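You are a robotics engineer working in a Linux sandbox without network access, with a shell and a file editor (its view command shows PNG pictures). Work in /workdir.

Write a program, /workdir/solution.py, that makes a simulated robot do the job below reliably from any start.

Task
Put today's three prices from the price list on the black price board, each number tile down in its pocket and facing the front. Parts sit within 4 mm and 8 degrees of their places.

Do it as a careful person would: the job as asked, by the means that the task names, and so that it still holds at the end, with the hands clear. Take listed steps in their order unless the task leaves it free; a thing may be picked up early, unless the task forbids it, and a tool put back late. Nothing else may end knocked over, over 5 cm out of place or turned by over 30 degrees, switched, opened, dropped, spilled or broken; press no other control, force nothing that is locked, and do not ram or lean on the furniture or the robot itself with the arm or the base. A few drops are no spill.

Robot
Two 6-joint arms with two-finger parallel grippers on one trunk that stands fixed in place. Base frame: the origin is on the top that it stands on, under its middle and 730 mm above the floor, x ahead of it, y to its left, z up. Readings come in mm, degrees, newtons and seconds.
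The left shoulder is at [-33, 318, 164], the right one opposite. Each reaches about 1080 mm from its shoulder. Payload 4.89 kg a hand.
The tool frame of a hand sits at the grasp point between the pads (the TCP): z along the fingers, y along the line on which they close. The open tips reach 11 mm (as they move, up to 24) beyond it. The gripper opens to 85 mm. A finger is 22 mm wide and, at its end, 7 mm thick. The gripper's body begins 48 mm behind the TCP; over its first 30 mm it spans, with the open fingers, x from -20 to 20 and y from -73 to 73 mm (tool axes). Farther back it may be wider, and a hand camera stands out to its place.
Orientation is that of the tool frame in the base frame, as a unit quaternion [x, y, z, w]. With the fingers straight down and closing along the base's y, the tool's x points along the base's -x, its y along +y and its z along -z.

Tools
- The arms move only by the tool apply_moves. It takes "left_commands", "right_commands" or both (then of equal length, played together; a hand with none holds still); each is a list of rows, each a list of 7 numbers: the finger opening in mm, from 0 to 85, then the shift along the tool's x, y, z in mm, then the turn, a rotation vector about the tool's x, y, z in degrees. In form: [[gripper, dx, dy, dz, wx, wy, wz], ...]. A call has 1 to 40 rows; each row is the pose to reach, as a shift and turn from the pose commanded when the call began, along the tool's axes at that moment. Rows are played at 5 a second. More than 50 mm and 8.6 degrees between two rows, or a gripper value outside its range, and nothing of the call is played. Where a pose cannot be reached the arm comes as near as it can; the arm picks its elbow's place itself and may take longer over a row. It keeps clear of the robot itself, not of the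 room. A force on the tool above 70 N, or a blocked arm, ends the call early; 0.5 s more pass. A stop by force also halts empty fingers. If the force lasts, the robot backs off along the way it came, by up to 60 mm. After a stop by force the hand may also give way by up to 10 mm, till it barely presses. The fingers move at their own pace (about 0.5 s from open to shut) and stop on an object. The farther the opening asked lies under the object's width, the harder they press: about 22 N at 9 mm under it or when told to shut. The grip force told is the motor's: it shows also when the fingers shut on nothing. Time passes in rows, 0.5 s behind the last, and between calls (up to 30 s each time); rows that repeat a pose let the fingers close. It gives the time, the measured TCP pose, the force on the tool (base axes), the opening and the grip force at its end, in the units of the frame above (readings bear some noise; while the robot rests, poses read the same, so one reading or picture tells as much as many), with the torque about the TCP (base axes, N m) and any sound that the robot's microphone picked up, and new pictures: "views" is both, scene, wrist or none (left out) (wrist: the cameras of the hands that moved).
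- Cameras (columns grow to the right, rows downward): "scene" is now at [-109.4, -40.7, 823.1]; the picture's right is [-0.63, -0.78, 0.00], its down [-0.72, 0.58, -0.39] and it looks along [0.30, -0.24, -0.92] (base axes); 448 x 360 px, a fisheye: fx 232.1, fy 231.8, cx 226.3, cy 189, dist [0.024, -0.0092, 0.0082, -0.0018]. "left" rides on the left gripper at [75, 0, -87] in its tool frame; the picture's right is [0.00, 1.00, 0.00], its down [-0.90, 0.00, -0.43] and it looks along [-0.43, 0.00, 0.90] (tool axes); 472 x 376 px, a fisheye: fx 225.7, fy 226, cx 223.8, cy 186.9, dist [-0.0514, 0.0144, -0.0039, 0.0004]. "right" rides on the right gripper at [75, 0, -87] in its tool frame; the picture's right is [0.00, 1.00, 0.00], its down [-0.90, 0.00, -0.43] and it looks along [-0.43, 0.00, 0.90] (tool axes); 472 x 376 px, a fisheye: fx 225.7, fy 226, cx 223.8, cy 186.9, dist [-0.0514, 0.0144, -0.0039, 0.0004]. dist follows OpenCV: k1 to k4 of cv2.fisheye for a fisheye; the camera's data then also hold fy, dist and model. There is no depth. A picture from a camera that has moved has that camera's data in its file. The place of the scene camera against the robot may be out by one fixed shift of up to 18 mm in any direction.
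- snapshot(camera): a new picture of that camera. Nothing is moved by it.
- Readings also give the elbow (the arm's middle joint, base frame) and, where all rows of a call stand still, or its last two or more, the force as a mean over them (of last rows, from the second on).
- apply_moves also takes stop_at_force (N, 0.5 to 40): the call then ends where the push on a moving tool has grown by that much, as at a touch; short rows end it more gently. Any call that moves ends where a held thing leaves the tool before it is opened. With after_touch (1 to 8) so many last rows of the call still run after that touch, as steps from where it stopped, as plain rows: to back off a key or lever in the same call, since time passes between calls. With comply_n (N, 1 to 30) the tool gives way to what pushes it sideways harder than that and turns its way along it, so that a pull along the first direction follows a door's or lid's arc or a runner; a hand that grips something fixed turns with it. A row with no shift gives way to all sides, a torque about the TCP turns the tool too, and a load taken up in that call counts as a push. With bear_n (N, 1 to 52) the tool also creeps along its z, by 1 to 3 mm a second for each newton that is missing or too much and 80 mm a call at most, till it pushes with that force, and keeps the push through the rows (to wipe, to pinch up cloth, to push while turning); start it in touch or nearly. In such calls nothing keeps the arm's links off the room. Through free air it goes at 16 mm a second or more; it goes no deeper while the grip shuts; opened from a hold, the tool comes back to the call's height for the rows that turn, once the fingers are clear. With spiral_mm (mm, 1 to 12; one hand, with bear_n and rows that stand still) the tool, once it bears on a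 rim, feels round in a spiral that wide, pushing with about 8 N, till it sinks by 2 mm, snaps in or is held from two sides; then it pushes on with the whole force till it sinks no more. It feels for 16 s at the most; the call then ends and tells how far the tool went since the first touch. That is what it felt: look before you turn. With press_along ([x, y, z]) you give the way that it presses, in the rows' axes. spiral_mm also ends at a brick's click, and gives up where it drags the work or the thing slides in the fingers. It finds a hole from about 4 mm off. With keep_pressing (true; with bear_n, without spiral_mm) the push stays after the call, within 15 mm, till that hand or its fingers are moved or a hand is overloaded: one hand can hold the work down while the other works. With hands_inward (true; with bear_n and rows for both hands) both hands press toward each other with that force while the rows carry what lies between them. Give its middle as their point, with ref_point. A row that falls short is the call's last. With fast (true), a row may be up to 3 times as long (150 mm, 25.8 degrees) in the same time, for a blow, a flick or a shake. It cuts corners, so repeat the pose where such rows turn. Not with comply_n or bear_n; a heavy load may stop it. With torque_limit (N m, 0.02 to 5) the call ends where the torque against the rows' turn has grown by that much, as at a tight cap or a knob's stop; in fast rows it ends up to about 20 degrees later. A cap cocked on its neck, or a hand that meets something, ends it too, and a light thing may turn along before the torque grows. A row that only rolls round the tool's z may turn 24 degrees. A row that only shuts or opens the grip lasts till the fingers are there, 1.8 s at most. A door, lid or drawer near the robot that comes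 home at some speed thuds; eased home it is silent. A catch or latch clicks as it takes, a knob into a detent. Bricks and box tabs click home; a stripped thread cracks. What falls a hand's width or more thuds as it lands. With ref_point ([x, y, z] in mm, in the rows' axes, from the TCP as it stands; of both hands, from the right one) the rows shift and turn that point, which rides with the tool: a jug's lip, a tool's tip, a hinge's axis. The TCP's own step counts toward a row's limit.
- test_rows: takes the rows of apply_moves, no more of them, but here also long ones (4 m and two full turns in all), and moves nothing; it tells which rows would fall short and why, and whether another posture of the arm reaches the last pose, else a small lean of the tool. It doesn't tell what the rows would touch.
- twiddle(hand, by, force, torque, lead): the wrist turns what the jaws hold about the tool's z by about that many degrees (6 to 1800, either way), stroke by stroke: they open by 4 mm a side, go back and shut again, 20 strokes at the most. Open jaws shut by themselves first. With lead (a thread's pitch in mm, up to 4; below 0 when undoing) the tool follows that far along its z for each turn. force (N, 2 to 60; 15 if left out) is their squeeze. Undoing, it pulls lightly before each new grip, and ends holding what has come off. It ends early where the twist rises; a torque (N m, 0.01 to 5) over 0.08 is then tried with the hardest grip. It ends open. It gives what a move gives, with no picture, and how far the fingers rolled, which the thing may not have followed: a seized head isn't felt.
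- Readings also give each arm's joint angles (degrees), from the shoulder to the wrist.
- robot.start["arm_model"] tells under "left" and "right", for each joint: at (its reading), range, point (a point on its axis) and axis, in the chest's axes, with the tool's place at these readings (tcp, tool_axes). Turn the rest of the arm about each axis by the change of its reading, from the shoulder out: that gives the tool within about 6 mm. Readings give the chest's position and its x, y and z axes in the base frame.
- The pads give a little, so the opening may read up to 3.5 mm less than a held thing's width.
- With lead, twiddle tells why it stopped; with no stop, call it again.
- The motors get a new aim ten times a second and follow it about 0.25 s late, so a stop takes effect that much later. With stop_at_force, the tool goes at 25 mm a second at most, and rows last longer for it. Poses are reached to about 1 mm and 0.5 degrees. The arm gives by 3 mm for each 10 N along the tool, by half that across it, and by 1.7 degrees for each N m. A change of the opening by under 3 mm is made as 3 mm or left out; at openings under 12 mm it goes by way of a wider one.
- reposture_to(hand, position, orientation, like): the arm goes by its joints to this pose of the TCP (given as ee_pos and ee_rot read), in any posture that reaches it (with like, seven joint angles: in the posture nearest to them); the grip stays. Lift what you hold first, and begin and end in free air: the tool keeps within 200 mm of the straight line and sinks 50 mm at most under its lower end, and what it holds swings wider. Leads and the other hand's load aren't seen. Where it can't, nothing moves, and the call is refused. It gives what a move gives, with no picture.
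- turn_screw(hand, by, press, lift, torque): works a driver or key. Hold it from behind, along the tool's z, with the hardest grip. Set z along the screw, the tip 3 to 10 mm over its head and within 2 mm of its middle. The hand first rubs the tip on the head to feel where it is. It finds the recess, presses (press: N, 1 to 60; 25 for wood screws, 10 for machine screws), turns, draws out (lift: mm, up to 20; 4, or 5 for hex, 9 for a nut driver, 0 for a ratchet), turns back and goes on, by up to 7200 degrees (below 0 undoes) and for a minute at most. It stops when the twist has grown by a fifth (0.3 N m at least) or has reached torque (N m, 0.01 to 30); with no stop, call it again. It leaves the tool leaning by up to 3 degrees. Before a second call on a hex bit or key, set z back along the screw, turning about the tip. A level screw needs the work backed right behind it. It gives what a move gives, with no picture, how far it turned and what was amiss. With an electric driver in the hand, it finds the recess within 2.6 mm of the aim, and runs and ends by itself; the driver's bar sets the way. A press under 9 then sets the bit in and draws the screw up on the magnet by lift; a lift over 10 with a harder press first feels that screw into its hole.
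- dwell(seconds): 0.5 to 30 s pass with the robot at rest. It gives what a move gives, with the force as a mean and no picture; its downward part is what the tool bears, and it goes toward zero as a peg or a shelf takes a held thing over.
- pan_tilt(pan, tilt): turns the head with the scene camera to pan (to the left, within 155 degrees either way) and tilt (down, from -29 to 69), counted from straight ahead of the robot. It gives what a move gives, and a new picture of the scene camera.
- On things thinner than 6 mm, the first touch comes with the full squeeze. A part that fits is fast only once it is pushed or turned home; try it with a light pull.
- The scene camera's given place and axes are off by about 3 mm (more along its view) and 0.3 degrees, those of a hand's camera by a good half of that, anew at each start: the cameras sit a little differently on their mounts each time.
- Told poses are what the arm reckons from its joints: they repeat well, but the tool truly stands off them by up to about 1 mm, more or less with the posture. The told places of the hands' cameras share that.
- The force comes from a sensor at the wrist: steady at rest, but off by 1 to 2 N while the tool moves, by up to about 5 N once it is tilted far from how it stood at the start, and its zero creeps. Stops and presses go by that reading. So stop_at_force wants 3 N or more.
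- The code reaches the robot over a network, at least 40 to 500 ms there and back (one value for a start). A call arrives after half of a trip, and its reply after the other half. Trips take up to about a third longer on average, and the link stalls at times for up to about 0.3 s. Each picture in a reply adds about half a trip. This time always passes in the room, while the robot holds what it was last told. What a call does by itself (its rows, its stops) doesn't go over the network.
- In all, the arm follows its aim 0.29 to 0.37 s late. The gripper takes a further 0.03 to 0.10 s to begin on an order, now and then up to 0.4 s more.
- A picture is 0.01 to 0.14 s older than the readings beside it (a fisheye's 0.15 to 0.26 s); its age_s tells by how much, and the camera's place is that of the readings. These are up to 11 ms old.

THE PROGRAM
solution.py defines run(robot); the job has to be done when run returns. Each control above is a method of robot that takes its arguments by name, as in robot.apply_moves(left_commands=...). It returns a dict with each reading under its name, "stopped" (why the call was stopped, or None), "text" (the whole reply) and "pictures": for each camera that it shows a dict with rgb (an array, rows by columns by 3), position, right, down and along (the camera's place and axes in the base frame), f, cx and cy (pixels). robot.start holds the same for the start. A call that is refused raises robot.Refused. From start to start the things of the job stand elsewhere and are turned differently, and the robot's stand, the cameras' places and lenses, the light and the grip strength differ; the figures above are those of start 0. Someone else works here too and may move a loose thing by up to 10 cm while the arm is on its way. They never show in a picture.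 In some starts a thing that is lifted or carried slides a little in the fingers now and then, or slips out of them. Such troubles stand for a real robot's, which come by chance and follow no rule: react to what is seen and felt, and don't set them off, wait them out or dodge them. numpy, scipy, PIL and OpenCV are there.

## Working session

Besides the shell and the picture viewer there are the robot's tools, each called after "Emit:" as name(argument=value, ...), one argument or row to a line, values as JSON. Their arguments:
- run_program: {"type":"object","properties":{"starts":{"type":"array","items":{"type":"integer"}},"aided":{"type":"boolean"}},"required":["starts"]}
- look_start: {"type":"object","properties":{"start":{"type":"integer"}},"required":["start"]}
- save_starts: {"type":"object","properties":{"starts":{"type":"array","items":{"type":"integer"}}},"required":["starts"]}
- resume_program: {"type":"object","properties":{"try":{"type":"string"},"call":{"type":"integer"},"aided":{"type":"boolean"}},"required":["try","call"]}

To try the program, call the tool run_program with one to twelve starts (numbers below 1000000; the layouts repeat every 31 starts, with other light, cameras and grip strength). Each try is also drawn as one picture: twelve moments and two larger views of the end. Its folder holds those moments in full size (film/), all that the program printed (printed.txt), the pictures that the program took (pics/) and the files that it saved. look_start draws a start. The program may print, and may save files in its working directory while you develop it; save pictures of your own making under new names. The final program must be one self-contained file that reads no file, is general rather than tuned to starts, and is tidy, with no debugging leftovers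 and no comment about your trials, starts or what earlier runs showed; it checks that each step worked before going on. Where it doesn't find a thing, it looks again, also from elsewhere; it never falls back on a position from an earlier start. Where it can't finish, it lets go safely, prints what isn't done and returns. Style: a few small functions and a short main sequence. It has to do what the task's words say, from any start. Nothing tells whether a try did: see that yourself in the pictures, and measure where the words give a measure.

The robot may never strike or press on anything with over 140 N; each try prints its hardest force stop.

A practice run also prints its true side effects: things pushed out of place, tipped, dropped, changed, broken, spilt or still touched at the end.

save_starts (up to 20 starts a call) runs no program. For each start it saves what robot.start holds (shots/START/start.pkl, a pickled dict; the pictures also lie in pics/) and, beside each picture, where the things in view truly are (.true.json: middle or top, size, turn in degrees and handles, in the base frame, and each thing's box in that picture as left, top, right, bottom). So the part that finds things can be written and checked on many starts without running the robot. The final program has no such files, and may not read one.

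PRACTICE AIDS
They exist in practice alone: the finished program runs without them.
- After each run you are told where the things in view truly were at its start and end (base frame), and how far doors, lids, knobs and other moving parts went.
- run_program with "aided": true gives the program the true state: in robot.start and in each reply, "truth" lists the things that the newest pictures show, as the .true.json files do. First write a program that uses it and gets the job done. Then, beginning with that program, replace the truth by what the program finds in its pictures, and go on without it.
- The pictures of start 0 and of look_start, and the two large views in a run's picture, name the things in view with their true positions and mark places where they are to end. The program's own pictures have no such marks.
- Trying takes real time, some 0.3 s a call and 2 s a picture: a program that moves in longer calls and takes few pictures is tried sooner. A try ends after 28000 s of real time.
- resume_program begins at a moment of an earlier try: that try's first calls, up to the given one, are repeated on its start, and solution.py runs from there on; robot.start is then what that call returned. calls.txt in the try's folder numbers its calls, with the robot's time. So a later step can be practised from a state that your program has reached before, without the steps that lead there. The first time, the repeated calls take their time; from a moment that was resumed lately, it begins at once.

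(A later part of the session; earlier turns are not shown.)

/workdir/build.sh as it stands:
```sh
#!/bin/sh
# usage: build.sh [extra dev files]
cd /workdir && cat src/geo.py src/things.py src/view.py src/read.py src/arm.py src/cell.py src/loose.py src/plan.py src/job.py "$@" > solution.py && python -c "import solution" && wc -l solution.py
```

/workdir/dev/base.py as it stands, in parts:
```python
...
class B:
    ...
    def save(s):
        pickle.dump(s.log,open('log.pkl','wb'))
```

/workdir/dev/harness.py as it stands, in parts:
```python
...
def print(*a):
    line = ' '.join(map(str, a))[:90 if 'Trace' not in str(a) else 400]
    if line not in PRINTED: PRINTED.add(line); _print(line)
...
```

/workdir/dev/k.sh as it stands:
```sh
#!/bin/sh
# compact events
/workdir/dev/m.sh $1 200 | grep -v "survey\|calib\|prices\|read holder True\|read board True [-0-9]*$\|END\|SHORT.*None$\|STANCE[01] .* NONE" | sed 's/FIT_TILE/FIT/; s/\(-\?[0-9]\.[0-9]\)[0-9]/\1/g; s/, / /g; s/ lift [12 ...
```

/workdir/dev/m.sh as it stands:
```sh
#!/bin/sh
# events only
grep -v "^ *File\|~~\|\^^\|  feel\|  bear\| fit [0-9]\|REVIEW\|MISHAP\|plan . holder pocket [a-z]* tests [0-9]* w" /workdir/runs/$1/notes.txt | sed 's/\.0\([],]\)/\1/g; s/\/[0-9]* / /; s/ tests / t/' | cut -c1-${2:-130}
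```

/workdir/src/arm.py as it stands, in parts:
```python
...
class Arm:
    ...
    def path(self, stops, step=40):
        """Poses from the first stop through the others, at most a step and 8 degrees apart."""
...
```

Emit:
run_program(
  starts=[1012,1013,1014,1015,1016,1017,1018,1019,1020,1021,1022,1023],
)

```text
start 1012: the program ran to its end; ended at 907 s after 591 calls; force stops 0; side effects: none; picture: runs/037_start1012/film.png
truly, at the start (base frame, mm): number two tile middle [351.0, 22.0, 32.0], turned -78.0 degrees; number four tile middle [298.0, 10.0, 32.0], turned -78.0 degrees; number five tile middle [304.0, -496.0, 32.0], turned -101.0 degrees; number zero tile middle [396.0, 77.0, 32.0], turned -78.0 degrees; number one tile middle [342.0, 66.0, 32.0], turned -78.0 degrees; number nine tile middle [196.0, -474.0, 32.0], turned -101.0 degrees; number zero tile middle [405.0, 33.0, 32.0], turned -78.0 degrees; number zero tile middle [415.0, -11.0, 32.0], turned -78.0 degrees; number eight tile middle [232.0, -573.0, 32.0], turned -101.0 degrees; number seven tile middle [241.0, -529.0, 32.0], turned -101.0 degrees; number five tile middle [295.0, -540.0, 32.0], turned -101.0 degrees; number three tile middle [361.0, -22.0, 32.0], turned -78.0 degrees; number three tile middle [288.0, 54.0, 32.0], turned -78.0 degrees; tile holder middle [351.0, 22.0, 9.0], turned -78.0 degrees; price list middle [497.0, -331.0, 133.0], turned -103.0 degrees; number six tile middle [286.0, -584.0, 32.0], turned -101.0 degrees
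truly, at the end (base frame, mm): number two tile middle [337.0, -228.0, 105.0], turned -90.0 degrees; number four tile middle [337.0, -268.0, 105.0], turned -90.0 degrees; number five tile middle [337.0, -308.0, 105.0], turned -90.0 degrees; number zero tile middle [337.0, -348.0, 105.0], turned -90.0 degrees; number one tile middle [287.0, -228.0, 69.0], turned -90.0 degrees; number nine tile middle [287.0, -268.0, 69.0], turned -90.0 degrees; number zero tile middle [287.0, -308.0, 69.0], turned -89.0 degrees; number zero tile middle [287.0, -348.0, 69.0], turned -90.0 degrees; number eight tile middle [237.0, -268.0, 33.0], turned -90.0 degrees; number seven tile middle [237.0, -308.0, 33.0], turned -89.0 degrees; number five tile middle [237.0, -348.0, 33.0], turned -90.0 degrees; mill rotor middle [420.0, 535.0, 66.0], turned -90.0 degrees

start 1013: the program ran to its end; ended at 607 s after 321 calls; force stops 0; side effects: none; picture: runs/037_start1013/film.png
truly, at the start (base frame, mm): number two tile middle [371.0, 166.0, 32.0], turned -81.0 degrees; number four tile middle [316.0, 157.0, 32.0], turned -81.0 degrees; number five tile middle [346.0, -396.0, 32.0], turned -118.0 degrees; number zero tile middle [419.0, 218.0, 32.0], turned -81.0 degrees; number one tile middle [364.0, 210.0, 32.0], turned -81.0 degrees; number nine tile middle [248.0, -345.0, 32.0], turned -118.0 degrees; number zero tile middle [425.0, 174.0, 32.0], turned -81.0 degrees; number zero tile middle [432.0, 129.0, 32.0], turned -81.0 degrees; number eight tile middle [255.0, -450.0, 32.0], turned -118.0 degrees; number seven tile middle [276.0, -411.0, 32.0], turned -118.0 degrees; number five tile middle [325.0, -436.0, 32.0], turned -118.0 degrees;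 price list middle [605.0, -155.0, 133.0], turned -92.0 degrees; number three tile middle [378.0, 121.0, 32.0], turned -81.0 degrees; tile holder middle [371.0, 166.0, 9.0], turned -81.0 degrees; number three tile middle [310.0, 202.0, 32.0], turned -81.0 degrees
truly, at the end (base frame, mm): number two tile middle [337.0, -129.0, 105.0], turned -90.0 degrees; number four tile middle [337.0, -168.0, 105.0], turned -90.0 degrees; number five tile middle [337.0, -208.0, 105.0], turned -90.0 degrees; number zero tile middle [337.0, -249.0, 105.0], turned -90.0 degrees; number one tile middle [287.0, -129.0, 69.0], turned -90.0 degrees; number nine tile middle [287.0, -168.0, 69.0], turned -90.0 degrees; number zero tile middle [287.0, -208.0, 69.0], turned -90.0 degrees; number zero tile middle [287.0, -249.0, 69.0], turned -90.0 degrees; number eight tile middle [237.0, -168.0, 33.0], turned -90.0 degrees; number seven tile middle [237.0, -208.0, 33.0], turned -90.0 degrees; number five tile middle [237.0, -248.0, 33.0], turned -90.0 degrees

start 1014: the program ran to its end; ended at 2104 s after 1099 calls; force stops 0; side effects: none; picture: runs/037_start1014/film.png
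truly, at the start (base frame, mm): number two tile middle [262.0, 69.0, 32.0], turned -93.0 degrees; number four tile middle [207.0, 72.0, 32.0], turned -93.0 degrees; number five tile middle [317.0, -425.0, 32.0], turned -60.0 degrees; number zero tile middle [319.0, 111.0, 32.0], turned -93.0 degrees; number one tile middle [264.0, 114.0, 32.0], turned -93.0 degrees; number nine tile middle [222.0, -480.0, 32.0], turned -60.0 degrees; number zero tile middle [317.0, 66.0, 32.0], turned -93.0 degrees; number zero tile middle [314.0, 21.0, 32.0], turned -93.0 degrees; number eight tile middle [314.0, -531.0, 32.0], turned -60.0 degrees; number seven tile middle [292.0, -492.0, 32.0], turned -60.0 degrees; number five tile middle [340.0, -464.0, 32.0], turned -60.0 degrees; price list middle [576.0, -217.0, 133.0], turned -98.0 degrees; number three tile middle [259.0, 24.0, 32.0], turned -93.0 degrees; tile holder middle [262.0, 69.0, 9.0], turned -93.0 degrees
truly, at the end (base frame, mm): number two tile middle [337.0, -228.0, 105.0], turned -90.0 degrees; number four tile middle [337.0, -268.0, 105.0], turned -90.0 degrees; number five tile middle [337.0, -308.0, 105.0], turned -90.0 degrees; number zero tile middle [337.0, -348.0, 105.0], turned -90.0 degrees; number one tile middle [287.0, -228.0, 69.0], turned -90.0 degrees; number nine tile middle [287.0, -268.0, 69.0], turned -90.0 degrees; number zero tile middle [287.0, -308.0, 69.0], turned -90.0 degrees; number zero tile middle [287.0, -348.0, 69.0], turned -91.0 degrees; number eight tile middle [237.0, -268.0, 33.0], turned -89.0 degrees; number seven tile middle [237.0, -308.0, 33.0], turned -90.0 degrees; number five tile middle [237.0, -348.0, 33.0], turned -90.0 degrees; mill rotor middle [420.0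, 535.0, 66.0], turned -90.0 degrees

start 1015: the program ran to its end; ended at 798 s after 515 calls; force stops 0; side effects: none; picture: runs/037_start1015/film.png
truly, at the start (base frame, mm): number two tile middle [228.0, 112.0, 32.0], turned -87.0 degrees; number four tile middle [173.0, 110.0, 32.0], turned -87.0 degrees; number five tile middle [339.0, -427.0, 32.0], turned -107.0 degrees; number zero tile middle [280.0, 160.0, 32.0], turned -87.0 degrees; number one tile middle [226.0, 157.0, 32.0], turned -87.0 degrees; number nine tile middle [234.0, -394.0, 32.0], turned -107.0 degrees; number zero tile middle [283.0, 115.0, 32.0], turned -87.0 degrees; number zero tile middle [285.0, 70.0, 32.0], turned -87.0 degrees; number eight tile middle [260.0, -496.0, 32.0], turned -107.0 degrees; number seven tile middle [273.0, -453.0, 32.0], turned -107.0 degrees; number five tile middle [326.0, -470.0, 32.0], turned -107.0 degrees; price list middle [557.0, -117.0, 133.0], turned -79.0 degrees; number three tile middle [230.0, 67.0, 32.0], turned -87.0 degrees; tile holder middle [228.0, 112.0, 9.0], turned -87.0 degrees
truly, at the end (base frame, mm): number two tile middle [337.0, -178.0, 105.0], turned -90.0 degrees; number four tile middle [337.0, -218.0, 105.0], turned -90.0 degrees; number five tile middle [337.0, -258.0, 105.0], turned -90.0 degrees; number zero tile middle [337.0, -298.0, 105.0], turned -90.0 degrees; number one tile middle [286.0, -179.0, 69.0], turned -90.0 degrees; number nine tile middle [287.0, -218.0, 69.0], turned -90.0 degrees; number zero tile middle [287.0, -259.0, 69.0], turned -90.0 degrees; number zero tile middle [287.0, -298.0, 69.0], turned -90.0 degrees; number eight tile middle [237.0, -219.0,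 33.0], turned -90.0 degrees; number seven tile middle [236.0, -258.0, 33.0], turned -90.0 degrees; number five tile middle [237.0, -298.0, 33.0], turned -90.0 degrees

start 1016: the program ran to its end; ended at 1273 s after 914 calls; force stops 0; side effects: none; picture: runs/037_start1016/film.png
truly, at the start (base frame, mm): number two tile middle [254.0, 17.0, 32.0], turned -62.0 degrees; number four tile middle [205.0, -8.0, 32.0], turned -62.0 degrees; number five tile middle [358.0, -523.0, 32.0], turned -88.0 degrees; number zero tile middle [282.0, 82.0, 32.0], turned -62.0 degrees; number one tile middle [233.0, 57.0, 32.0], turned -62.0 degrees; number nine tile middle [248.0, -527.0, 32.0], turned -88.0 degrees; number zero tile middle [303.0, 42.0, 32.0], turned -62.0 degrees; number zero tile middle [324.0, 2.0, 32.0], turned -62.0 degrees; number eight tile middle [307.0, -615.0, 32.0], turned -88.0 degrees; number seven tile middle [305.0, -570.0, 32.0], turned -88.0 degrees; number five tile middle [360.0, -568.0, 32.0], turned -88.0 degrees; price list middle [524.0, -208.0, 133.0], turned -93.0 degrees; number three tile middle [275.0, -23.0, 32.0], turned -62.0 degrees
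truly, at the end (base frame, mm): number two tile middle [287.0, -278.0, 105.0], turned -90.0 degrees; number four tile middle [287.0, -318.0, 105.0], turned -90.0 degrees; number five tile middle [287.0, -359.0, 105.0], turned -90.0 degrees; number zero tile middle [287.0, -399.0, 105.0], turned -90.0 degrees; number one tile middle [237.0, -278.0, 69.0], turned -90.0 degrees; number nine tile middle [237.0, -319.0, 69.0], turned -90.0 degrees; number zero tile middle [237.0, -358.0, 69.0], turned -90.0 degrees; number zero tile middle [237.0, -398.0, 69.0], turned -90.0 degrees; number eight tile middle [187.0, -318.0, 33.0], turned -90.0 degrees; number seven tile middle [187.0, -358.0, 33.0], turned -90.0 degrees; number five tile middle [187.0, -398.0, 33.0], turned -90.0 degrees; mill rotor middle [370.0, 485.0, 66.0], turned -90.0 degrees

start 1017: the program ran to its end; ended at 595 s after 389 calls; force stops 0; side effects: none; picture: runs/037_start1017/film.png
truly, at the start (base frame, mm): number two tile middle [239.0, 69.0, 32.0], turned -113.0 degrees; number four tile middle [188.0, 90.0, 32.0], turned -113.0 degrees; number five tile middle [379.0, -465.0, 32.0], turned -83.0 degrees; number zero tile middle [307.0, 88.0, 32.0], turned -113.0 degrees; number one tile middle [257.0, 110.0, 32.0], turned -113.0 degrees; number nine tile middle [270.0, -479.0, 32.0], turned -83.0 degrees; number zero tile middle [289.0, 47.0, 32.0], turned -113.0 degrees; number zero tile middle [272.0, 6.0, 32.0], turned -113.0 degrees; number eight tile middle [336.0, -561.0, 32.0], turned -83.0 degrees; number seven tile middle [330.0, -516.0, 32.0], turned -83.0 degrees; number five tile middle [385.0, -509.0, 32.0], turned -83.0 degrees; price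 list middle [500.0, -121.0, 133.0], turned -92.0 degrees; number six tile middle [325.0, -472.0, 32.0], turned -83.0 degrees; number six tile middle [390.0, -554.0, 32.0], turned -83.0 degrees; tile holder middle [330.0, -516.0, 9.0], turned -83.0 degrees; number three tile middle [221.0, 27.0, 32.0], turned -113.0 degrees
truly, at the end (base frame, mm): number two tile middle [337.0, -228.0, 105.0], turned -89.0 degrees; number four tile middle [337.0, -268.0, 105.0], turned -90.0 degrees; number five tile middle [337.0, -308.0, 105.0], turned -90.0 degrees; number zero tile middle [337.0, -348.0, 105.0], turned -90.0 degrees; number one tile middle [287.0, -228.0, 69.0], turned -90.0 degrees; number nine tile middle [287.0, -268.0, 69.0], turned -90.0 degrees; number zero tile middle [287.0, -308.0, 69.0], turned -90.0 degrees; number zero tile middle [287.0, -348.0, 69.0], turned -90.0 degrees; number eight tile middle [237.0, -268.0, 33.0], turned -90.0 degrees; number seven tile middle [237.0, -308.0, 33.0], turned -90.0 degrees; number five tile middle [237.0, -348.0, 33.0], turned -90.0 degrees; mill rotor middle [420.0, 535.0, 66.0], turned -90.0 degrees

start 1018: the program ran to its end; ended at 730 s after 414 calls; force stops 0; side effects: none; picture: runs/037_start1018/film.png
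truly, at the start (base frame, mm): number two tile middle [208.0, 67.0, 32.0], turned -99.0 degrees; number four tile middle [154.0, 75.0, 32.0], turned -99.0 degrees; number five tile middle [423.0, -397.0, 32.0], turned -100.0 degrees; number zero tile middle [269.0, 103.0, 32.0], turned -99.0 degrees; number one tile middle [215.0, 112.0, 32.0], turned -99.0 degrees; number nine tile middle [314.0, -379.0, 32.0], turned -100.0 degrees; number zero tile middle [263.0, 59.0, 32.0], turned -99.0 degrees; number zero tile middle [256.0, 14.0, 32.0], turned -99.0 degrees; number eight tile middle [354.0, -477.0, 32.0], turned -100.0 degrees; number seven tile middle [361.0, -433.0, 32.0], turned -100.0 degrees; number five tile middle [415.0, -442.0, 32.0], turned -100.0 degrees; price list middle [489.0, -51.0, 133.0], turned -86.0 degrees; number six tile middle [408.0, -486.0, 32.0], turned -100.0 degrees
truly, at the end (base frame, mm): number two tile middle [337.0, -178.0, 105.0], turned -90.0 degrees; number four tile middle [337.0, -218.0, 105.0], turned -90.0 degrees; number five tile middle [337.0, -258.0, 105.0], turned -90.0 degrees; number zero tile middle [337.0, -298.0, 105.0], turned -90.0 degrees; number one tile middle [287.0, -178.0, 69.0], turned -90.0 degrees; number nine tile middle [287.0, -218.0, 69.0], turned -90.0 degrees; number zero tile middle [287.0, -258.0, 69.0], turned -90.0 degrees; number zero tile middle [287.0, -298.0, 69.0], turned -91.0 degrees; number eight tile middle [237.0, -218.0, 33.0], turned -90.0 degrees; number seven tile middle [237.0, -258.0, 33.0], turned -90.0 degrees; number five tile middle [237.0, -298.0, 33.0], turned -90.0 degrees

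start 1019: the program ran to its end; ended at 542 s after 287 calls; force stops 0; side effects: none; picture: runs/037_start1019/film.png
truly, at the start (base frame, mm): number two tile middle [151.0, 170.0, 32.0], turned -109.0 degrees; number four tile middle [99.0, 188.0, 32.0], turned -109.0 degrees; number five tile middle [345.0, -258.0, 32.0], turned -94.0 degrees; number zero tile middle [218.0, 195.0, 32.0], turned -109.0 degrees; number one tile middle [166.0, 213.0, 32.0], turned -109.0 degrees; number nine tile middle [236.0, -250.0, 32.0], turned -94.0 degrees; number zero tile middle [203.0, 152.0, 32.0], turned -109.0 degrees; number zero tile middle [189.0, 110.0, 32.0], turned -109.0 degrees; number eight tile middle [284.0, -344.0, 32.0], turned -94.0 degrees; number seven tile middle [287.0, -299.0, 32.0], turned -94.0 degrees; number five tile middle [342.0, -303.0, 32.0], turned -94.0 degrees; price list middle [545.0, 25.0, 133.0], turned -107.0 degrees; number six tile middle [338.0, -348.0, 32.0], turned -94.0 degrees
truly, at the end (base frame, mm): number two tile middle [337.0, -28.0, 105.0], turned -90.0 degrees; number four tile middle [337.0, -69.0, 105.0], turned -90.0 degrees; number five tile middle [337.0, -108.0, 105.0], turned -90.0 degrees; number zero tile middle [337.0, -148.0, 105.0], turned -90.0 degrees; number one tile middle [287.0, -28.0, 69.0], turned -90.0 degrees; number nine tile middle [287.0, -68.0, 69.0], turned -91.0 degrees; number zero tile middle [287.0, -108.0, 69.0], turned -90.0 degrees; number zero tile middle [287.0, -149.0, 69.0], turned -90.0 degrees; number eight tile middle [237.0, -68.0, 33.0], turned -90.0 degrees; number seven tile middle [237.0, -108.0, 33.0], turned -90.0 degrees; number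 five tile middle [237.0, -148.0, 33.0], turned -90.0 degrees

start 1020: the program ran to its end; ended at 1967 s after 1092 calls; force stops 0; side effects: none; picture: runs/037_start1020/film.png
truly, at the start (base frame, mm): number two tile middle [164.0, 123.0, 32.0], turned -120.0 degrees; number four tile middle [117.0, 151.0, 32.0], turned -120.0 degrees; number five tile middle [345.0, -392.0, 32.0], turned -115.0 degrees; number zero tile middle [234.0, 134.0, 32.0], turned -120.0 degrees; number one tile middle [187.0, 162.0, 32.0], turned -120.0 degrees; number nine tile middle [246.0, -345.0, 32.0], turned -115.0 degrees; number zero tile middle [211.0, 95.0, 32.0], turned -120.0 degrees; number zero tile middle [189.0, 57.0, 32.0], turned -120.0 degrees; number eight tile middle [257.0, -450.0, 32.0], turned -115.0 degrees; number seven tile middle [276.0, -410.0, 32.0], turned -115.0 degrees; number five tile middle [326.0, -433.0, 32.0], turned -115.0 degrees; price list middle [581.0, -131.0, 133.0], turned -94.0 degrees; number three tile middle [141.0, 84.0, 32.0], turned -120.0 degrees; tile holder middle [164.0, 123.0, 9.0], turned -120.0 degrees; number six tile middle [296.0, -369.0, 32.0], turned -115.0 degrees
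truly, at the end (base frame, mm): number two tile middle [337.0, -128.0, 105.0], turned -90.0 degrees; number four tile middle [337.0, -168.0, 105.0], turned -90.0 degrees; number five tile middle [337.0, -208.0, 105.0], turned -90.0 degrees; number zero tile middle [337.0, -248.0, 105.0], turned -90.0 degrees; number one tile middle [287.0, -128.0, 69.0], turned -90.0 degrees; number nine tile middle [287.0, -168.0, 69.0], turned -90.0 degrees; number zero tile middle [287.0, -208.0, 69.0], turned -90.0 degrees; number zero tile middle [287.0, -248.0, 69.0], turned -90.0 degrees; number eight tile middle [237.0, -167.0, 33.0], turned -90.0 degrees; number seven tile middle [237.0, -208.0, 33.0], turned -90.0 degrees; number five tile middle [237.0, -248.0, 33.0], turned -90.0 degrees
Setback: there is no tile with a 0
Setback: there is no tile with a 0

start 1021: the program ran to its end; ended at 1103 s after 892 calls; force stops 0; side effects: none; picture: runs/037_start1021/film.png
truly, at the start (base frame, mm): number two tile middle [190.0, 45.0, 32.0], turned -117.0 degrees; number four tile middle [141.0, 70.0, 32.0], turned -117.0 degrees; number five tile middle [280.0, -459.0, 32.0], turned -87.0 degrees; number zero tile middle [259.0, 61.0, 32.0], turned -117.0 degrees; number one tile middle [210.0, 86.0, 32.0], turned -117.0 degrees; number nine tile middle [170.0, -464.0, 32.0], turned -87.0 degrees; number zero tile middle [239.0, 21.0, 32.0], turned -117.0 degrees; number zero tile middle [219.0, -20.0, 32.0], turned -117.0 degrees; number eight tile middle [230.0, -552.0, 32.0], turned -87.0 degrees; number seven tile middle [227.0, -507.0, 32.0], turned -87.0 degrees; number five tile middle [282.0, -504.0, 32.0], turned -87.0 degrees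; price list middle [510.0, -152.0, 133.0], turned -94.0 degrees
truly, at the end (base frame, mm): number two tile middle [337.0, -228.0, 105.0], turned -89.0 degrees; number four tile middle [337.0, -268.0, 105.0], turned -90.0 degrees; number five tile middle [337.0, -308.0, 105.0], turned -90.0 degrees; number zero tile middle [337.0, -348.0, 105.0], turned -90.0 degrees; number one tile middle [287.0, -228.0, 69.0], turned -90.0 degrees; number nine tile middle [287.0, -268.0, 69.0], turned -90.0 degrees; number zero tile middle [287.0, -308.0, 69.0], turned -90.0 degrees; number zero tile middle [287.0, -348.0, 69.0], turned -90.0 degrees; number eight tile middle [237.0, -268.0, 33.0], turned -90.0 degrees; number seven tile middle [237.0, -308.0, 33.0], turned -90.0 degrees; number five tile middle [237.0, -348.0, 33.0], turned -90.0 degrees; mill rotor middle [420.0, 535.0, 66.0], turned -90.0 degrees

start 1022: the program ran to its end; ended at 835 s after 596 calls; force stops 0; side effects: none; picture: runs/037_start1022/film.png
truly, at the start (base frame, mm): number two tile middle [308.0, 62.0, 32.0], turned -59.0 degrees; number four tile middle [260.0, 34.0, 32.0], turned -59.0 degrees; number five tile middle [296.0, -415.0, 32.0], turned -61.0 degrees; number zero tile middle [332.0, 129.0, 32.0], turned -59.0 degrees; number one tile middle [285.0, 101.0, 32.0], turned -59.0 degrees; number nine tile middle [200.0, -468.0, 32.0], turned -61.0 degrees; number zero tile middle [355.0, 90.0, 32.0], turned -59.0 degrees; number zero tile middle [378.0, 52.0, 32.0], turned -59.0 degrees; number eight tile middle [292.0, -520.0, 32.0], turned -61.0 degrees; number seven tile middle [270.0, -481.0, 32.0], turned -61.0 degrees; number five tile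 middle [318.0, -454.0, 32.0], turned -61.0 degrees; price list middle [531.0, -183.0, 133.0], turned -88.0 degrees; number three tile middle [331.0, 23.0, 32.0], turned -59.0 degrees; tile holder middle [308.0, 62.0, 9.0], turned -59.0 degrees; number three tile middle [237.0, 72.0, 32.0], turned -59.0 degrees
truly, at the end (base frame, mm): number two tile middle [337.0, -229.0, 105.0], turned -90.0 degrees; number four tile middle [337.0, -269.0, 105.0], turned -90.0 degrees; number five tile middle [337.0, -308.0, 105.0], turned -90.0 degrees; number zero tile middle [337.0, -349.0, 105.0], turned -90.0 degrees; number one tile middle [287.0, -228.0, 69.0], turned -90.0 degrees; number nine tile middle [287.0, -268.0, 69.0], turned -90.0 degrees; number zero tile middle [287.0, -308.0, 69.0], turned -90.0 degrees; number zero tile middle [286.0, -349.0, 69.0], turned -90.0 degrees; number eight tile middle [237.0, -268.0, 33.0], turned -90.0 degrees; number seven tile middle [237.0, -308.0, 33.0], turned -90.0 degrees; number five tile middle [236.0, -349.0, 33.0], turned -90.0 degrees; mill rotor middle [420.0, 535.0, 66.0], turned -90.0 degrees

start 1023: the program ran to its end; ended at 775 s after 586 calls; force stops 0; side effects: none; picture: runs/037_start1023/film.png
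truly, at the start (base frame, mm): number two tile middle [178.0, 144.0, 32.0], turned -93.0 degrees; number four tile middle [123.0, 147.0, 32.0], turned -93.0 degrees; number five tile middle [273.0, -351.0, 32.0], turned -70.0 degrees; number zero tile middle [235.0, 187.0, 32.0], turned -93.0 degrees; number one tile middle [180.0, 189.0, 32.0], turned -93.0 degrees; number nine tile middle [170.0, -389.0, 32.0], turned -70.0 degrees; number zero tile middle [233.0, 142.0, 32.0], turned -93.0 degrees; number zero tile middle [231.0, 97.0, 32.0], turned -93.0 degrees; number eight tile middle [252.0, -454.0, 32.0], turned -70.0 degrees; number seven tile middle [237.0, -412.0, 32.0], turned -70.0 degrees; number five tile middle [288.0, -393.0, 32.0], turned -70.0 degrees; price list middle [578.0, -98.0, 133.0], turned -98.0 degrees; number three tile middle [176.0, 99.0, 32.0], turned -93.0 degrees; tile holder middle [178.0, 144.0, 9.0], turned -93.0 degrees
truly, at the end (base frame, mm): number two tile middle [337.0, -128.0, 105.0], turned -90.0 degrees; number four tile middle [337.0, -168.0, 105.0], turned -90.0 degrees; number five tile middle [337.0, -208.0, 105.0], turned -89.0 degrees; number zero tile middle [337.0, -248.0, 105.0], turned -89.0 degrees; number one tile middle [287.0, -128.0, 69.0], turned -90.0 degrees; number nine tile middle [287.0, -168.0, 69.0], turned -90.0 degrees; number zero tile middle [287.0, -208.0, 69.0], turned -90.0 degrees; number zero tile middle [287.0, -249.0, 69.0], turned -90.0 degrees; number eight tile middle [237.0, -168.0, 33.0], turned -90.0 degrees; number seven tile middle [237.0, -208.0, 33.0], turned -90.0 degrees; number five tile middle [237.0, -248.0, 33.0], turned -89.0 degrees
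```

View /workdir/runs/037_start1020/film.png

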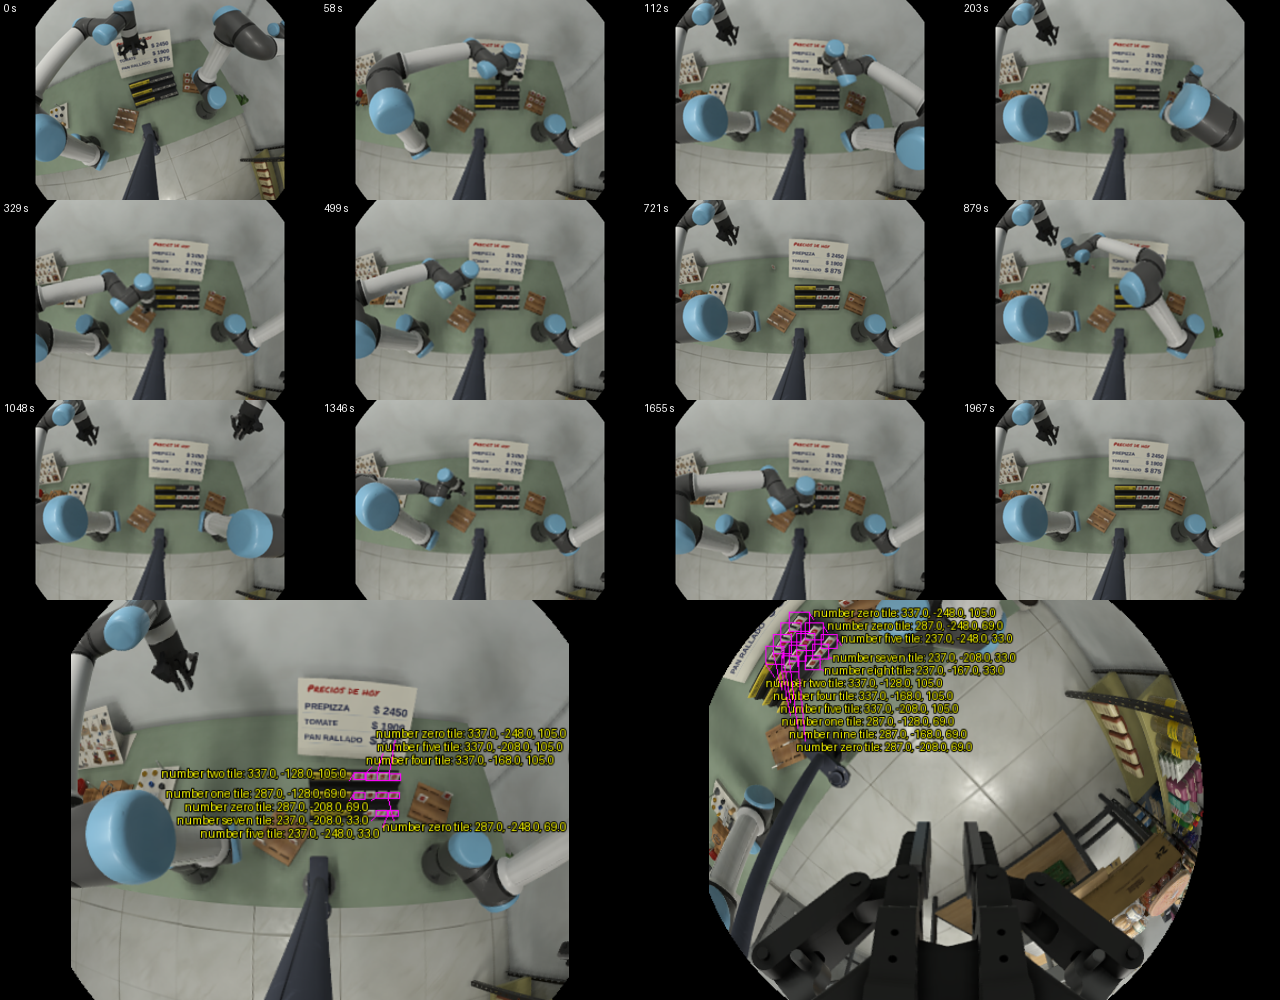

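View /workdir/runs/037_start1014/film.png

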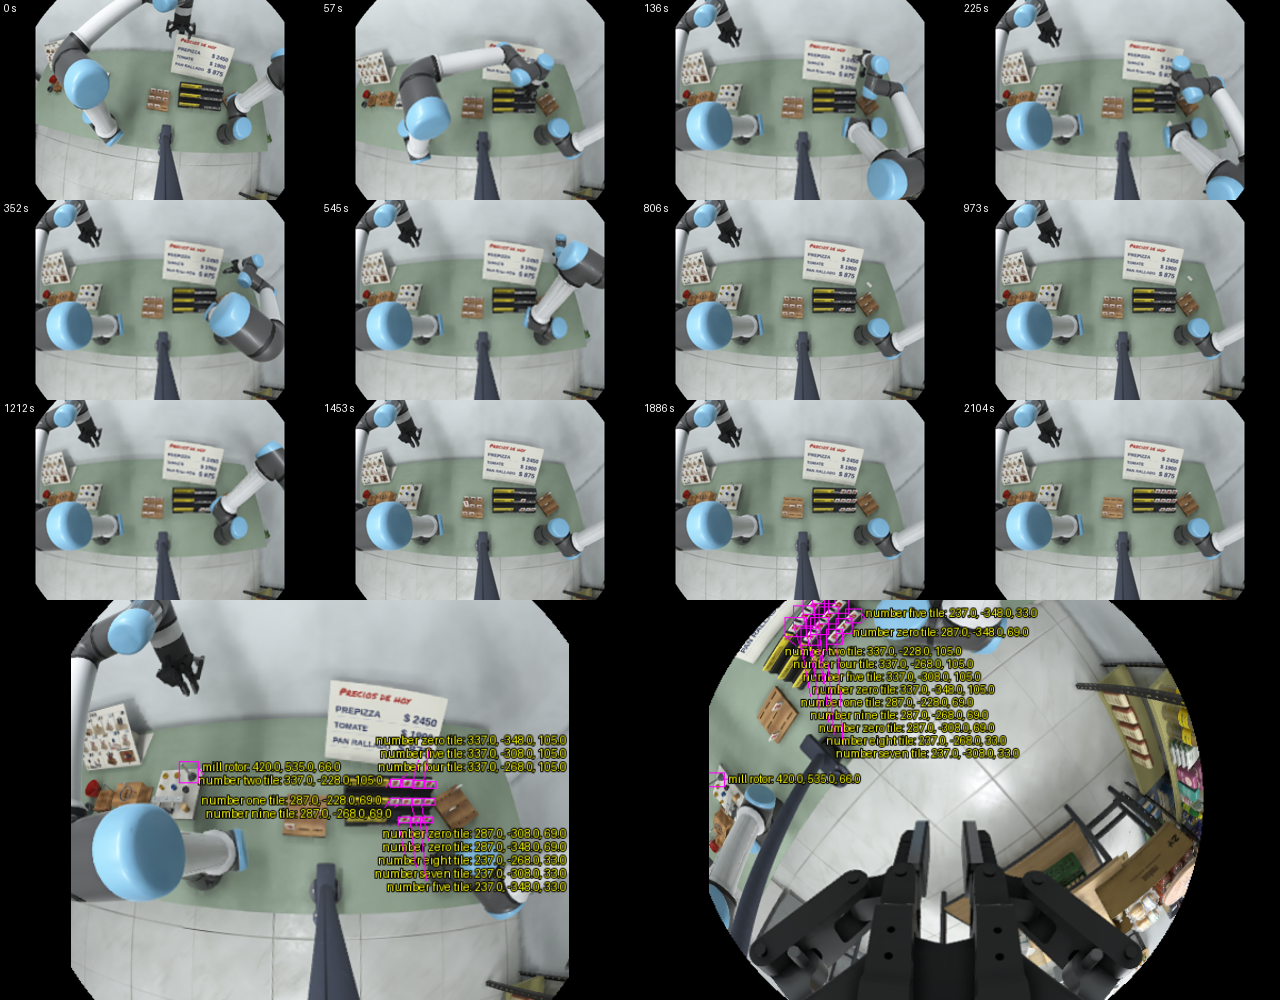

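```bash
cd /workdir; for s in runs/037_*; do echo $s pan_tilt: $(grep pan_tilt $s/calls.txt | awk '{printf "%d ", $2}') snaps $(grep -c snapshot $s/calls.txt) tests $(grep -c test_rows $s/calls.txt); done; ls runs/037_start1020/pics | head -5; ls runs/037_start1020/pics | wc -l; ls runs/037_start1020
```

```text
runs/037_start1012 pan_tilt: 20 snaps 45 tests 317
runs/037_start1013 pan_tilt: 17 snaps 28 tests 110
runs/037_start1014 pan_tilt: 20 238 806 887 973 1452 1886 snaps 129 tests 456
runs/037_start1015 pan_tilt: 19 snaps 47 tests 236
runs/037_start1016 pan_tilt: 19 snaps 62 tests 534
runs/037_start1017 pan_tilt: 14 snaps 33 tests 169
runs/037_start1018 pan_tilt: 16 193 snaps 41 tests 164
runs/037_start1019 pan_tilt: 12 snaps 29 tests 86
runs/037_start1020 pan_tilt: 18 472 720 827 943 1272 1490 snaps 150 tests 422
runs/037_start1021 pan_tilt: 19 snaps 61 tests 534
runs/037_start1022 pan_tilt: 19 snaps 51 tests 301
runs/037_start1023 pan_tilt: 18 snaps 40 tests 323
000_left.json
000_left.png
000_right.json
000_right.png
000_scene.json
320
calls.txt
film
film.png
pics
printed.txt
solution.py
```

```bash
cd /workdir; python - <<'EOF'
import glob, json, os
from PIL import Image, ImageDraw
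for run in ('037_start1020','037_start1014'):
    fs = sorted(glob.glob(f'runs/{run}/pics/*_scene.png'))
    print([os.path.basename(f) for f in fs])
    fs = fs[1:]
    W=Image.new('RGB',(3*520,3*330))
    for i,f in enumerate(fs):
        im=Image.open(f).crop((110,70,370,235)).resize((520,330),Image.LANCZOS)
        ImageDraw.Draw(im).text((4,4),os.path.basename(f),fill='red')
        W.paste(im,((i%3)*520,(i//3)*330))
    W.save(f'view/{run}_scenes.png')
EOF
cat runs/037_start1020/pics/010_left.json 2>/dev/null | head -30; ls runs/037_start1020/pics | sed -n '20,30p'
```

```text
['000_scene.png', '010_scene.png', '292_scene.png', '466_scene.png', '515_scene.png', '568_scene.png', '727_scene.png', '848_scene.png']
['000_scene.png', '010_scene.png', '1057_scene.png', '167_scene.png', '534_scene.png', '568_scene.png', '604_scene.png', '863_scene.png']
049_right.png
052_right.json
052_right.png
056_right.json
056_right.png
060_right.json
060_right.png
064_right.json
064_right.png
068_right.json
068_right.png
```

View /workdir/view/037_start1020_scenes.png

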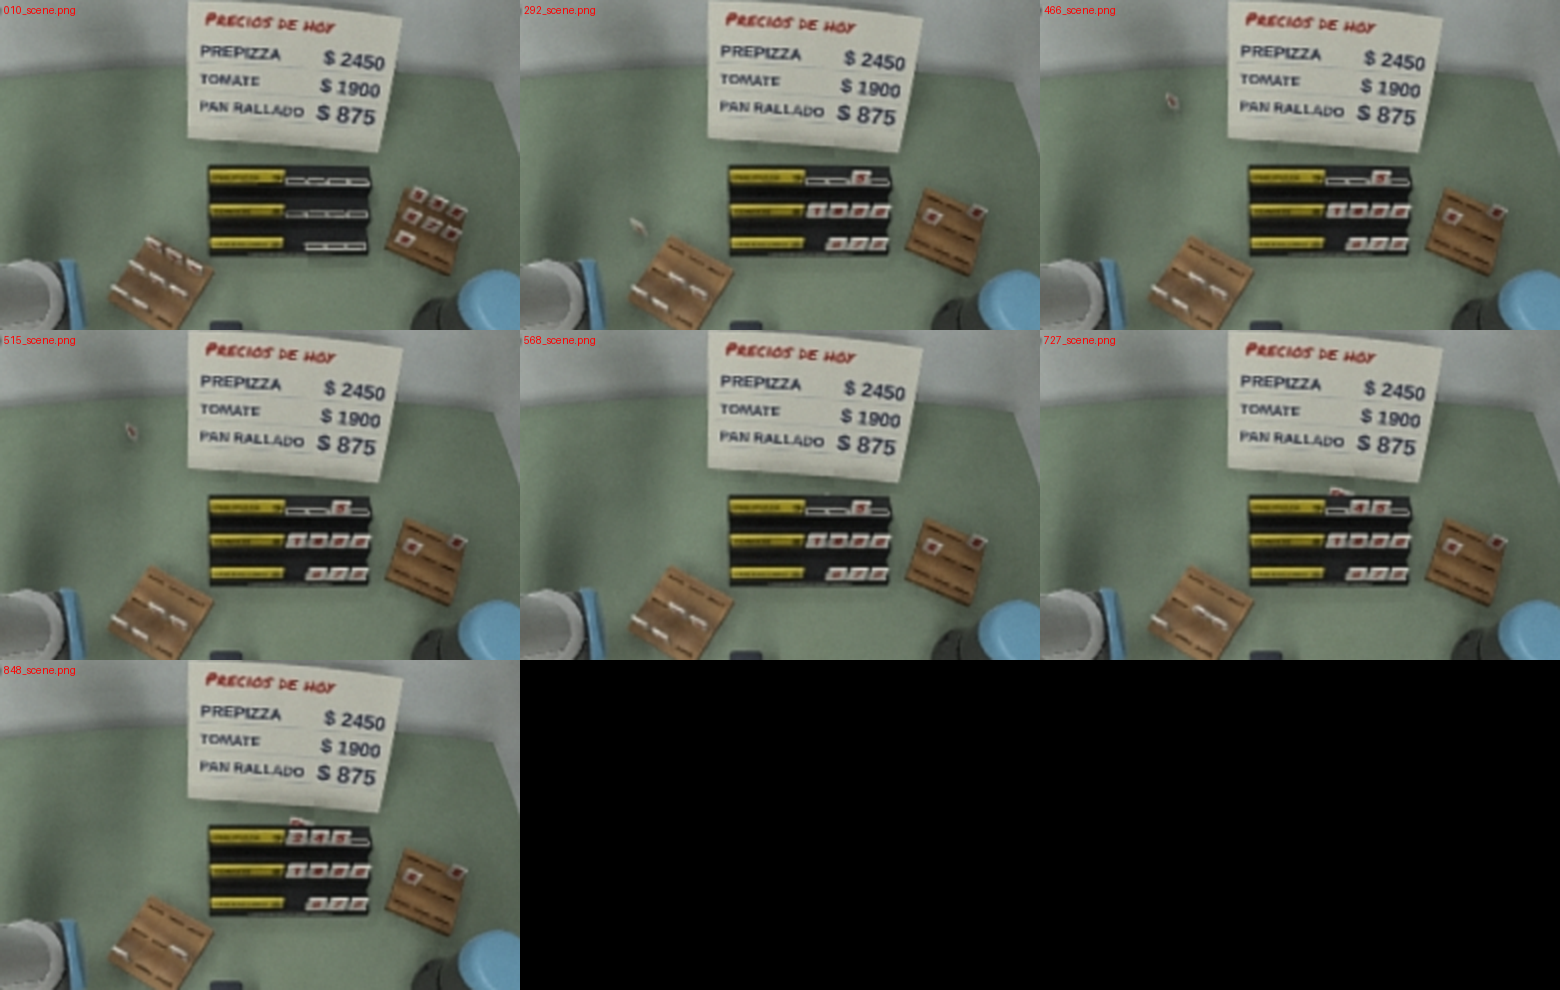

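View /workdir/view/037_start1014_scenes.png

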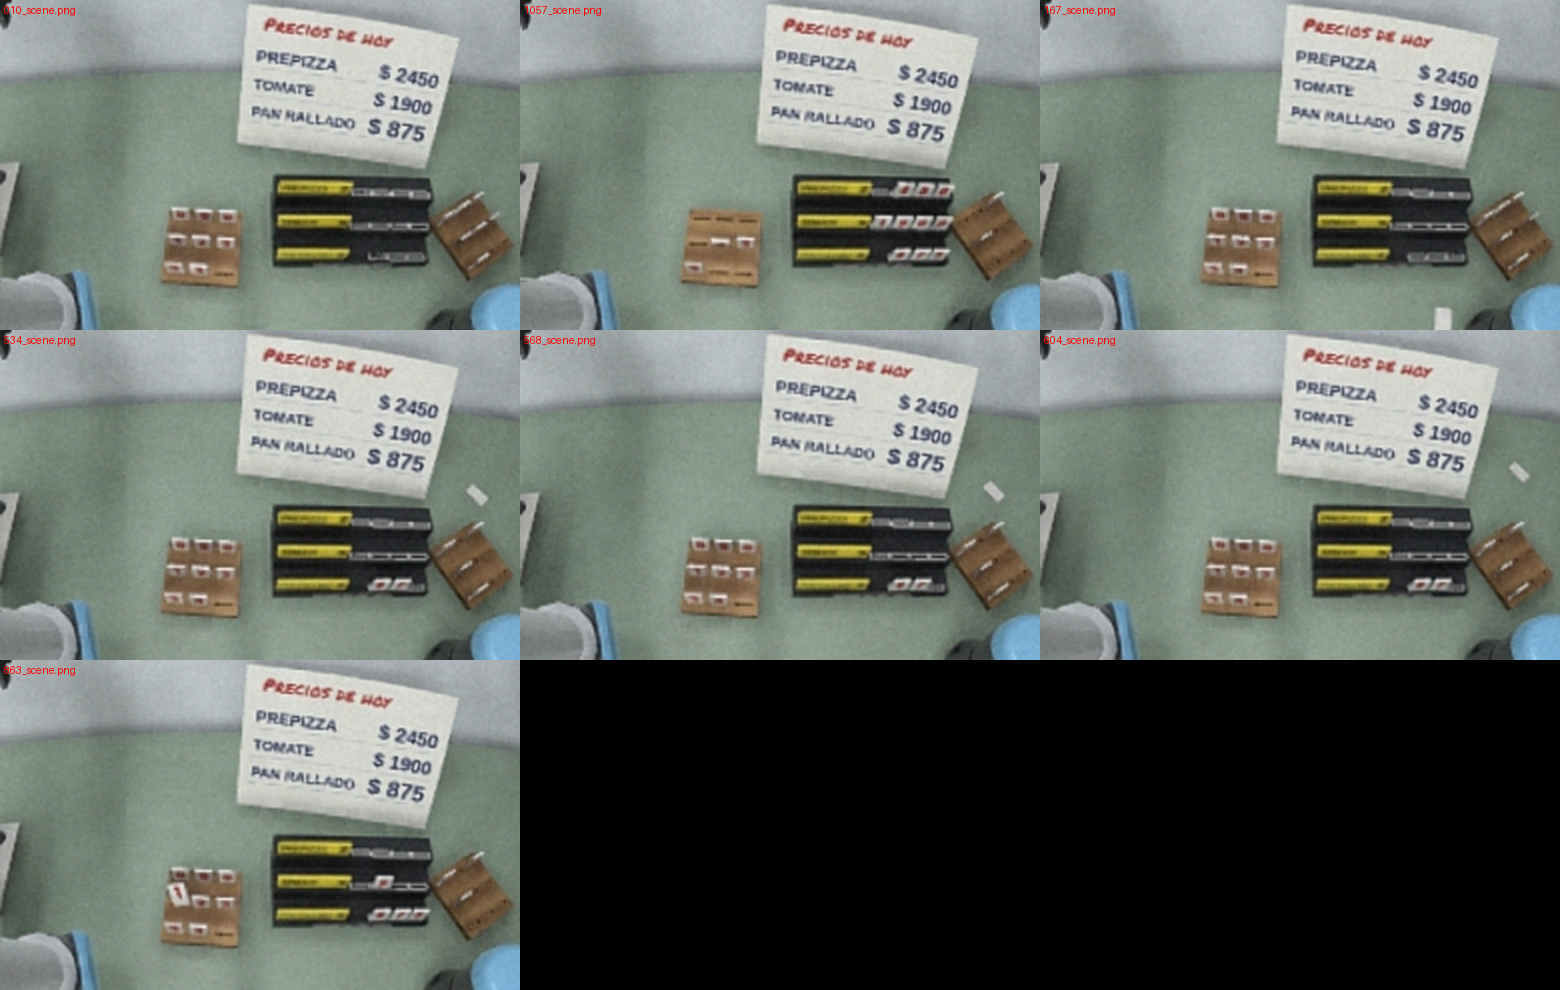

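```bash
cd /workdir; cp solution.py dev/final_037.py; ./build.sh dev/harness.py
```

```text
1475 solution.py
```

Emit:
run_program(
  starts=[1014,1020],
)

```text
start 1014: the program ran to its end; ended at 947 s after 516 calls; force stops 0; side effects: none; picture: runs/038_start1014/film.png
truly, at the start (base frame, mm): number two tile middle [262.0, 69.0, 32.0], turned -93.0 degrees; number four tile middle [207.0, 72.0, 32.0], turned -93.0 degrees; number five tile middle [317.0, -425.0, 32.0], turned -60.0 degrees; number zero tile middle [319.0, 111.0, 32.0], turned -93.0 degrees; number one tile middle [264.0, 114.0, 32.0], turned -93.0 degrees; number nine tile middle [222.0, -480.0, 32.0], turned -60.0 degrees; number zero tile middle [317.0, 66.0, 32.0], turned -93.0 degrees; number zero tile middle [314.0, 21.0, 32.0], turned -93.0 degrees; number eight tile middle [314.0, -531.0, 32.0], turned -60.0 degrees; number seven tile middle [292.0, -492.0, 32.0], turned -60.0 degrees; number five tile middle [340.0, -464.0, 32.0], turned -60.0 degrees; price list middle [576.0, -217.0, 133.0], turned -98.0 degrees; number three tile middle [259.0, 24.0, 32.0], turned -93.0 degrees; tile holder middle [262.0, 69.0, 9.0], turned -93.0 degrees
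truly, at the end (base frame, mm): number two tile middle [337.0, -228.0, 105.0], turned -90.0 degrees; number four tile middle [337.0, -268.0, 105.0], turned -90.0 degrees; number five tile middle [337.0, -308.0, 105.0], turned -90.0 degrees; number zero tile middle [337.0, -348.0, 105.0], turned -90.0 degrees; number one tile middle [287.0, -228.0, 69.0], turned -90.0 degrees; number nine tile middle [287.0, -268.0, 69.0], turned -90.0 degrees; number zero tile middle [287.0, -308.0, 69.0], turned -90.0 degrees; number zero tile middle [287.0, -348.0, 69.0], turned -90.0 degrees; number eight tile middle [237.0, -268.0, 33.0], turned -90.0 degrees; number seven tile middle [237.0, -308.0, 33.0], turned -89.0 degrees; number five tile middle [237.0, -348.0, 33.0], turned -90.0 degrees; mill rotor middle [420.0, 535.0, 66.0], turned -90.0 degrees
end 947 1228

start 1020: the program ran to its end; ended at 935 s after 491 calls; force stops 0; side effects: none; picture: runs/038_start1020/film.png
truly, at the start (base frame, mm): number two tile middle [164.0, 123.0, 32.0], turned -120.0 degrees; number four tile middle [117.0, 151.0, 32.0], turned -120.0 degrees; number five tile middle [345.0, -392.0, 32.0], turned -115.0 degrees; number zero tile middle [234.0, 134.0, 32.0], turned -120.0 degrees; number one tile middle [187.0, 162.0, 32.0], turned -120.0 degrees; number nine tile middle [246.0, -345.0, 32.0], turned -115.0 degrees; number zero tile middle [211.0, 95.0, 32.0], turned -120.0 degrees; number zero tile middle [189.0, 57.0, 32.0], turned -120.0 degrees; number eight tile middle [257.0, -450.0, 32.0], turned -115.0 degrees; number seven tile middle [276.0, -410.0, 32.0], turned -115.0 degrees; number five tile middle [326.0, -433.0, 32.0], turned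 -115.0 degrees; price list middle [581.0, -131.0, 133.0], turned -94.0 degrees; number three tile middle [141.0, 84.0, 32.0], turned -120.0 degrees; tile holder middle [164.0, 123.0, 9.0], turned -120.0 degrees; number six tile middle [296.0, -369.0, 32.0], turned -115.0 degrees
truly, at the end (base frame, mm): number two tile middle [337.0, -128.0, 105.0], turned -90.0 degrees; number four tile middle [337.0, -168.0, 105.0], turned -90.0 degrees; number five tile middle [337.0, -208.0, 105.0], turned -90.0 degrees; number zero tile middle [337.0, -248.0, 105.0], turned -90.0 degrees; number one tile middle [287.0, -128.0, 69.0], turned -90.0 degrees; number nine tile middle [287.0, -168.0, 69.0], turned -90.0 degrees; number zero tile middle [287.0, -208.0, 69.0], turned -90.0 degrees; number zero tile middle [287.0, -248.0, 69.0], turned -90.0 degrees; number eight tile middle [237.0, -168.0, 33.0], turned -90.0 degrees; number seven tile middle [237.0, -208.0, 33.0], turned -90.0 degrees; number five tile middle [237.0, -248.0, 33.0], turned -90.0 degrees
end 934 1223
```

```bash
cd /workdir; for s in 1014 1020; do echo == $s; dev/k.sh 038_start$s 150 | grep -B2 -A6 "MISHAP" | head -50; done
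```

```text
== 1014
== 1020
```

```bash
cd /workdir; for s in 1014 1020; do echo == $s; grep -c . runs/038_start$s/notes.txt; grep "MISHAP\|REVIEW\|SETB" runs/038_start$s/notes.txt;  grep pan_tilt runs/038_start$s/calls.txt; dev/k.sh 038_start$s 140 | head -40; done; grep -v "test_rows\|snapshot" runs/037_start1014/calls.txt | sed -n '60,75p'
```

```text
== 1014
129
152/28 MISHAP [510.0, -599.0, 144.0]
164/37 REVIEW [[237.2, -348.2, -0.1], [261.1, 68.7, -3.6], [292.1, -491.6, 29.6], [552.2, -215.4, -9.2]]
678/83 MISHAP [320.0, -431.0, 122.0]
689/89 REVIEW [[237.2, -348.2, -0.1], [261.4, 69.4, -2.6], [291.9, -491.5, 29.4], [552.2, -215.4, -9.2]]
8 20.4 s pan_tilt
101 165.3 s pan_tilt
394 690.5 s pan_tilt

113 7 holder pocket right t38 NONE
113 7 holder STANCE0 right t3 w 5.0 slant 0 [510 -600 25]
164 NEW_WHITE None
202 FIT 19 5 [510 -599 15] [482 -583 25] [0 0 1] 492  turned [-0 -0 1] 7
217 7 tile pocket right t11 w 5.0 slant 15 [237 -308 33]
317 5 holder pocket right t40 NONE
317 5 holder STANCE0 right t3 w 5.0 slant 0 [510 -585 25]
389 FIT 26 5 [510 -585 15] [510 -584 25] [0 0 1] 539  turned [-0 -0 1] 5
389 5 tile pocket right t19 w 5.0 slant 30 [237 -348 33]
689 NEW_WHITE None
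730 FIT 37 5 [320 -431 33] [318 -425 33] [0 0 1] 445  turned [0 0 1] 5

== 1020
140
422/45 MISHAP [344.0, -392.0, 126.0]
432/53 REVIEW [[236.4, -248.1, -0.1], [163.3, 122.9, -30.3], [274.4, -408.8, -25.7], [553.7, -130.6, -4.6]]
560/75 MISHAP [467.0, -493.0, 136.0]
571/83 REVIEW [[236.4, -248.1, -0.1], [163.3, 122.9, -30.3], [274.4, -408.8, -25.7], [553.7, -130.6, -4.6]]
8 18.9 s pan_tilt
231 433.1 s pan_tilt
312 571.8 s pan_tilt

432 NEW_WHITE None
468 FIT 28 5 [344 -392 33] [325 -380 20] [1 0 0] 1333  turned [1 0 -0] None
468 None tile STANCE0 right t3 w 32.0 slant 45 [480 -480 25]
524 FIT 33 5 [480 -480 15] [479 -481 25] [0 0 1] 583  turned [-0 0 -1] 5
538 5 tile STANCE1 right t8 w 5.0 slant 45 [405 -570 16]
571 NEW_WHITE [585 -535 3]
600 FIT 39 4 [585 -535 15] [575 -536 2] [1 0 0] 1433  turned [-1 -0 0] 5
600 5 tile STANCE1 right t4 w 50.0 slant 45 [480 -645 16]
661 FIT 43 5 [480 -645 15] [479 -646 16] [0 1 0] 581  turned [0 -1 0] 5
661 5 tile STANCE0 right t3 w 5.0 slant 45 [405 -570 25]
721 FIT 48 5 [405 -570 15] [404 -570 25] [0 0 1] 668  turned [0 0 1] 5
721 5 tile pocket right t3 w 5.0 slant 0 [336 -208 105]

190 313.1 s apply_moves
194 320.0 s apply_moves
195 321.9 s apply_moves
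210 333.5 s apply_moves
211 335.2 s apply_moves
212 336.9 s apply_moves
213 339.9 s apply_moves
214 342.0 s apply_moves
215 344.7 s apply_moves
217 347.2 s apply_moves
218 352.3 s apply_moves
219 354.8 s apply_moves
220 356.8 s apply_moves
221 363.9 s apply_moves
222 366.0 s apply_moves
223 368.5 s apply_moves
```

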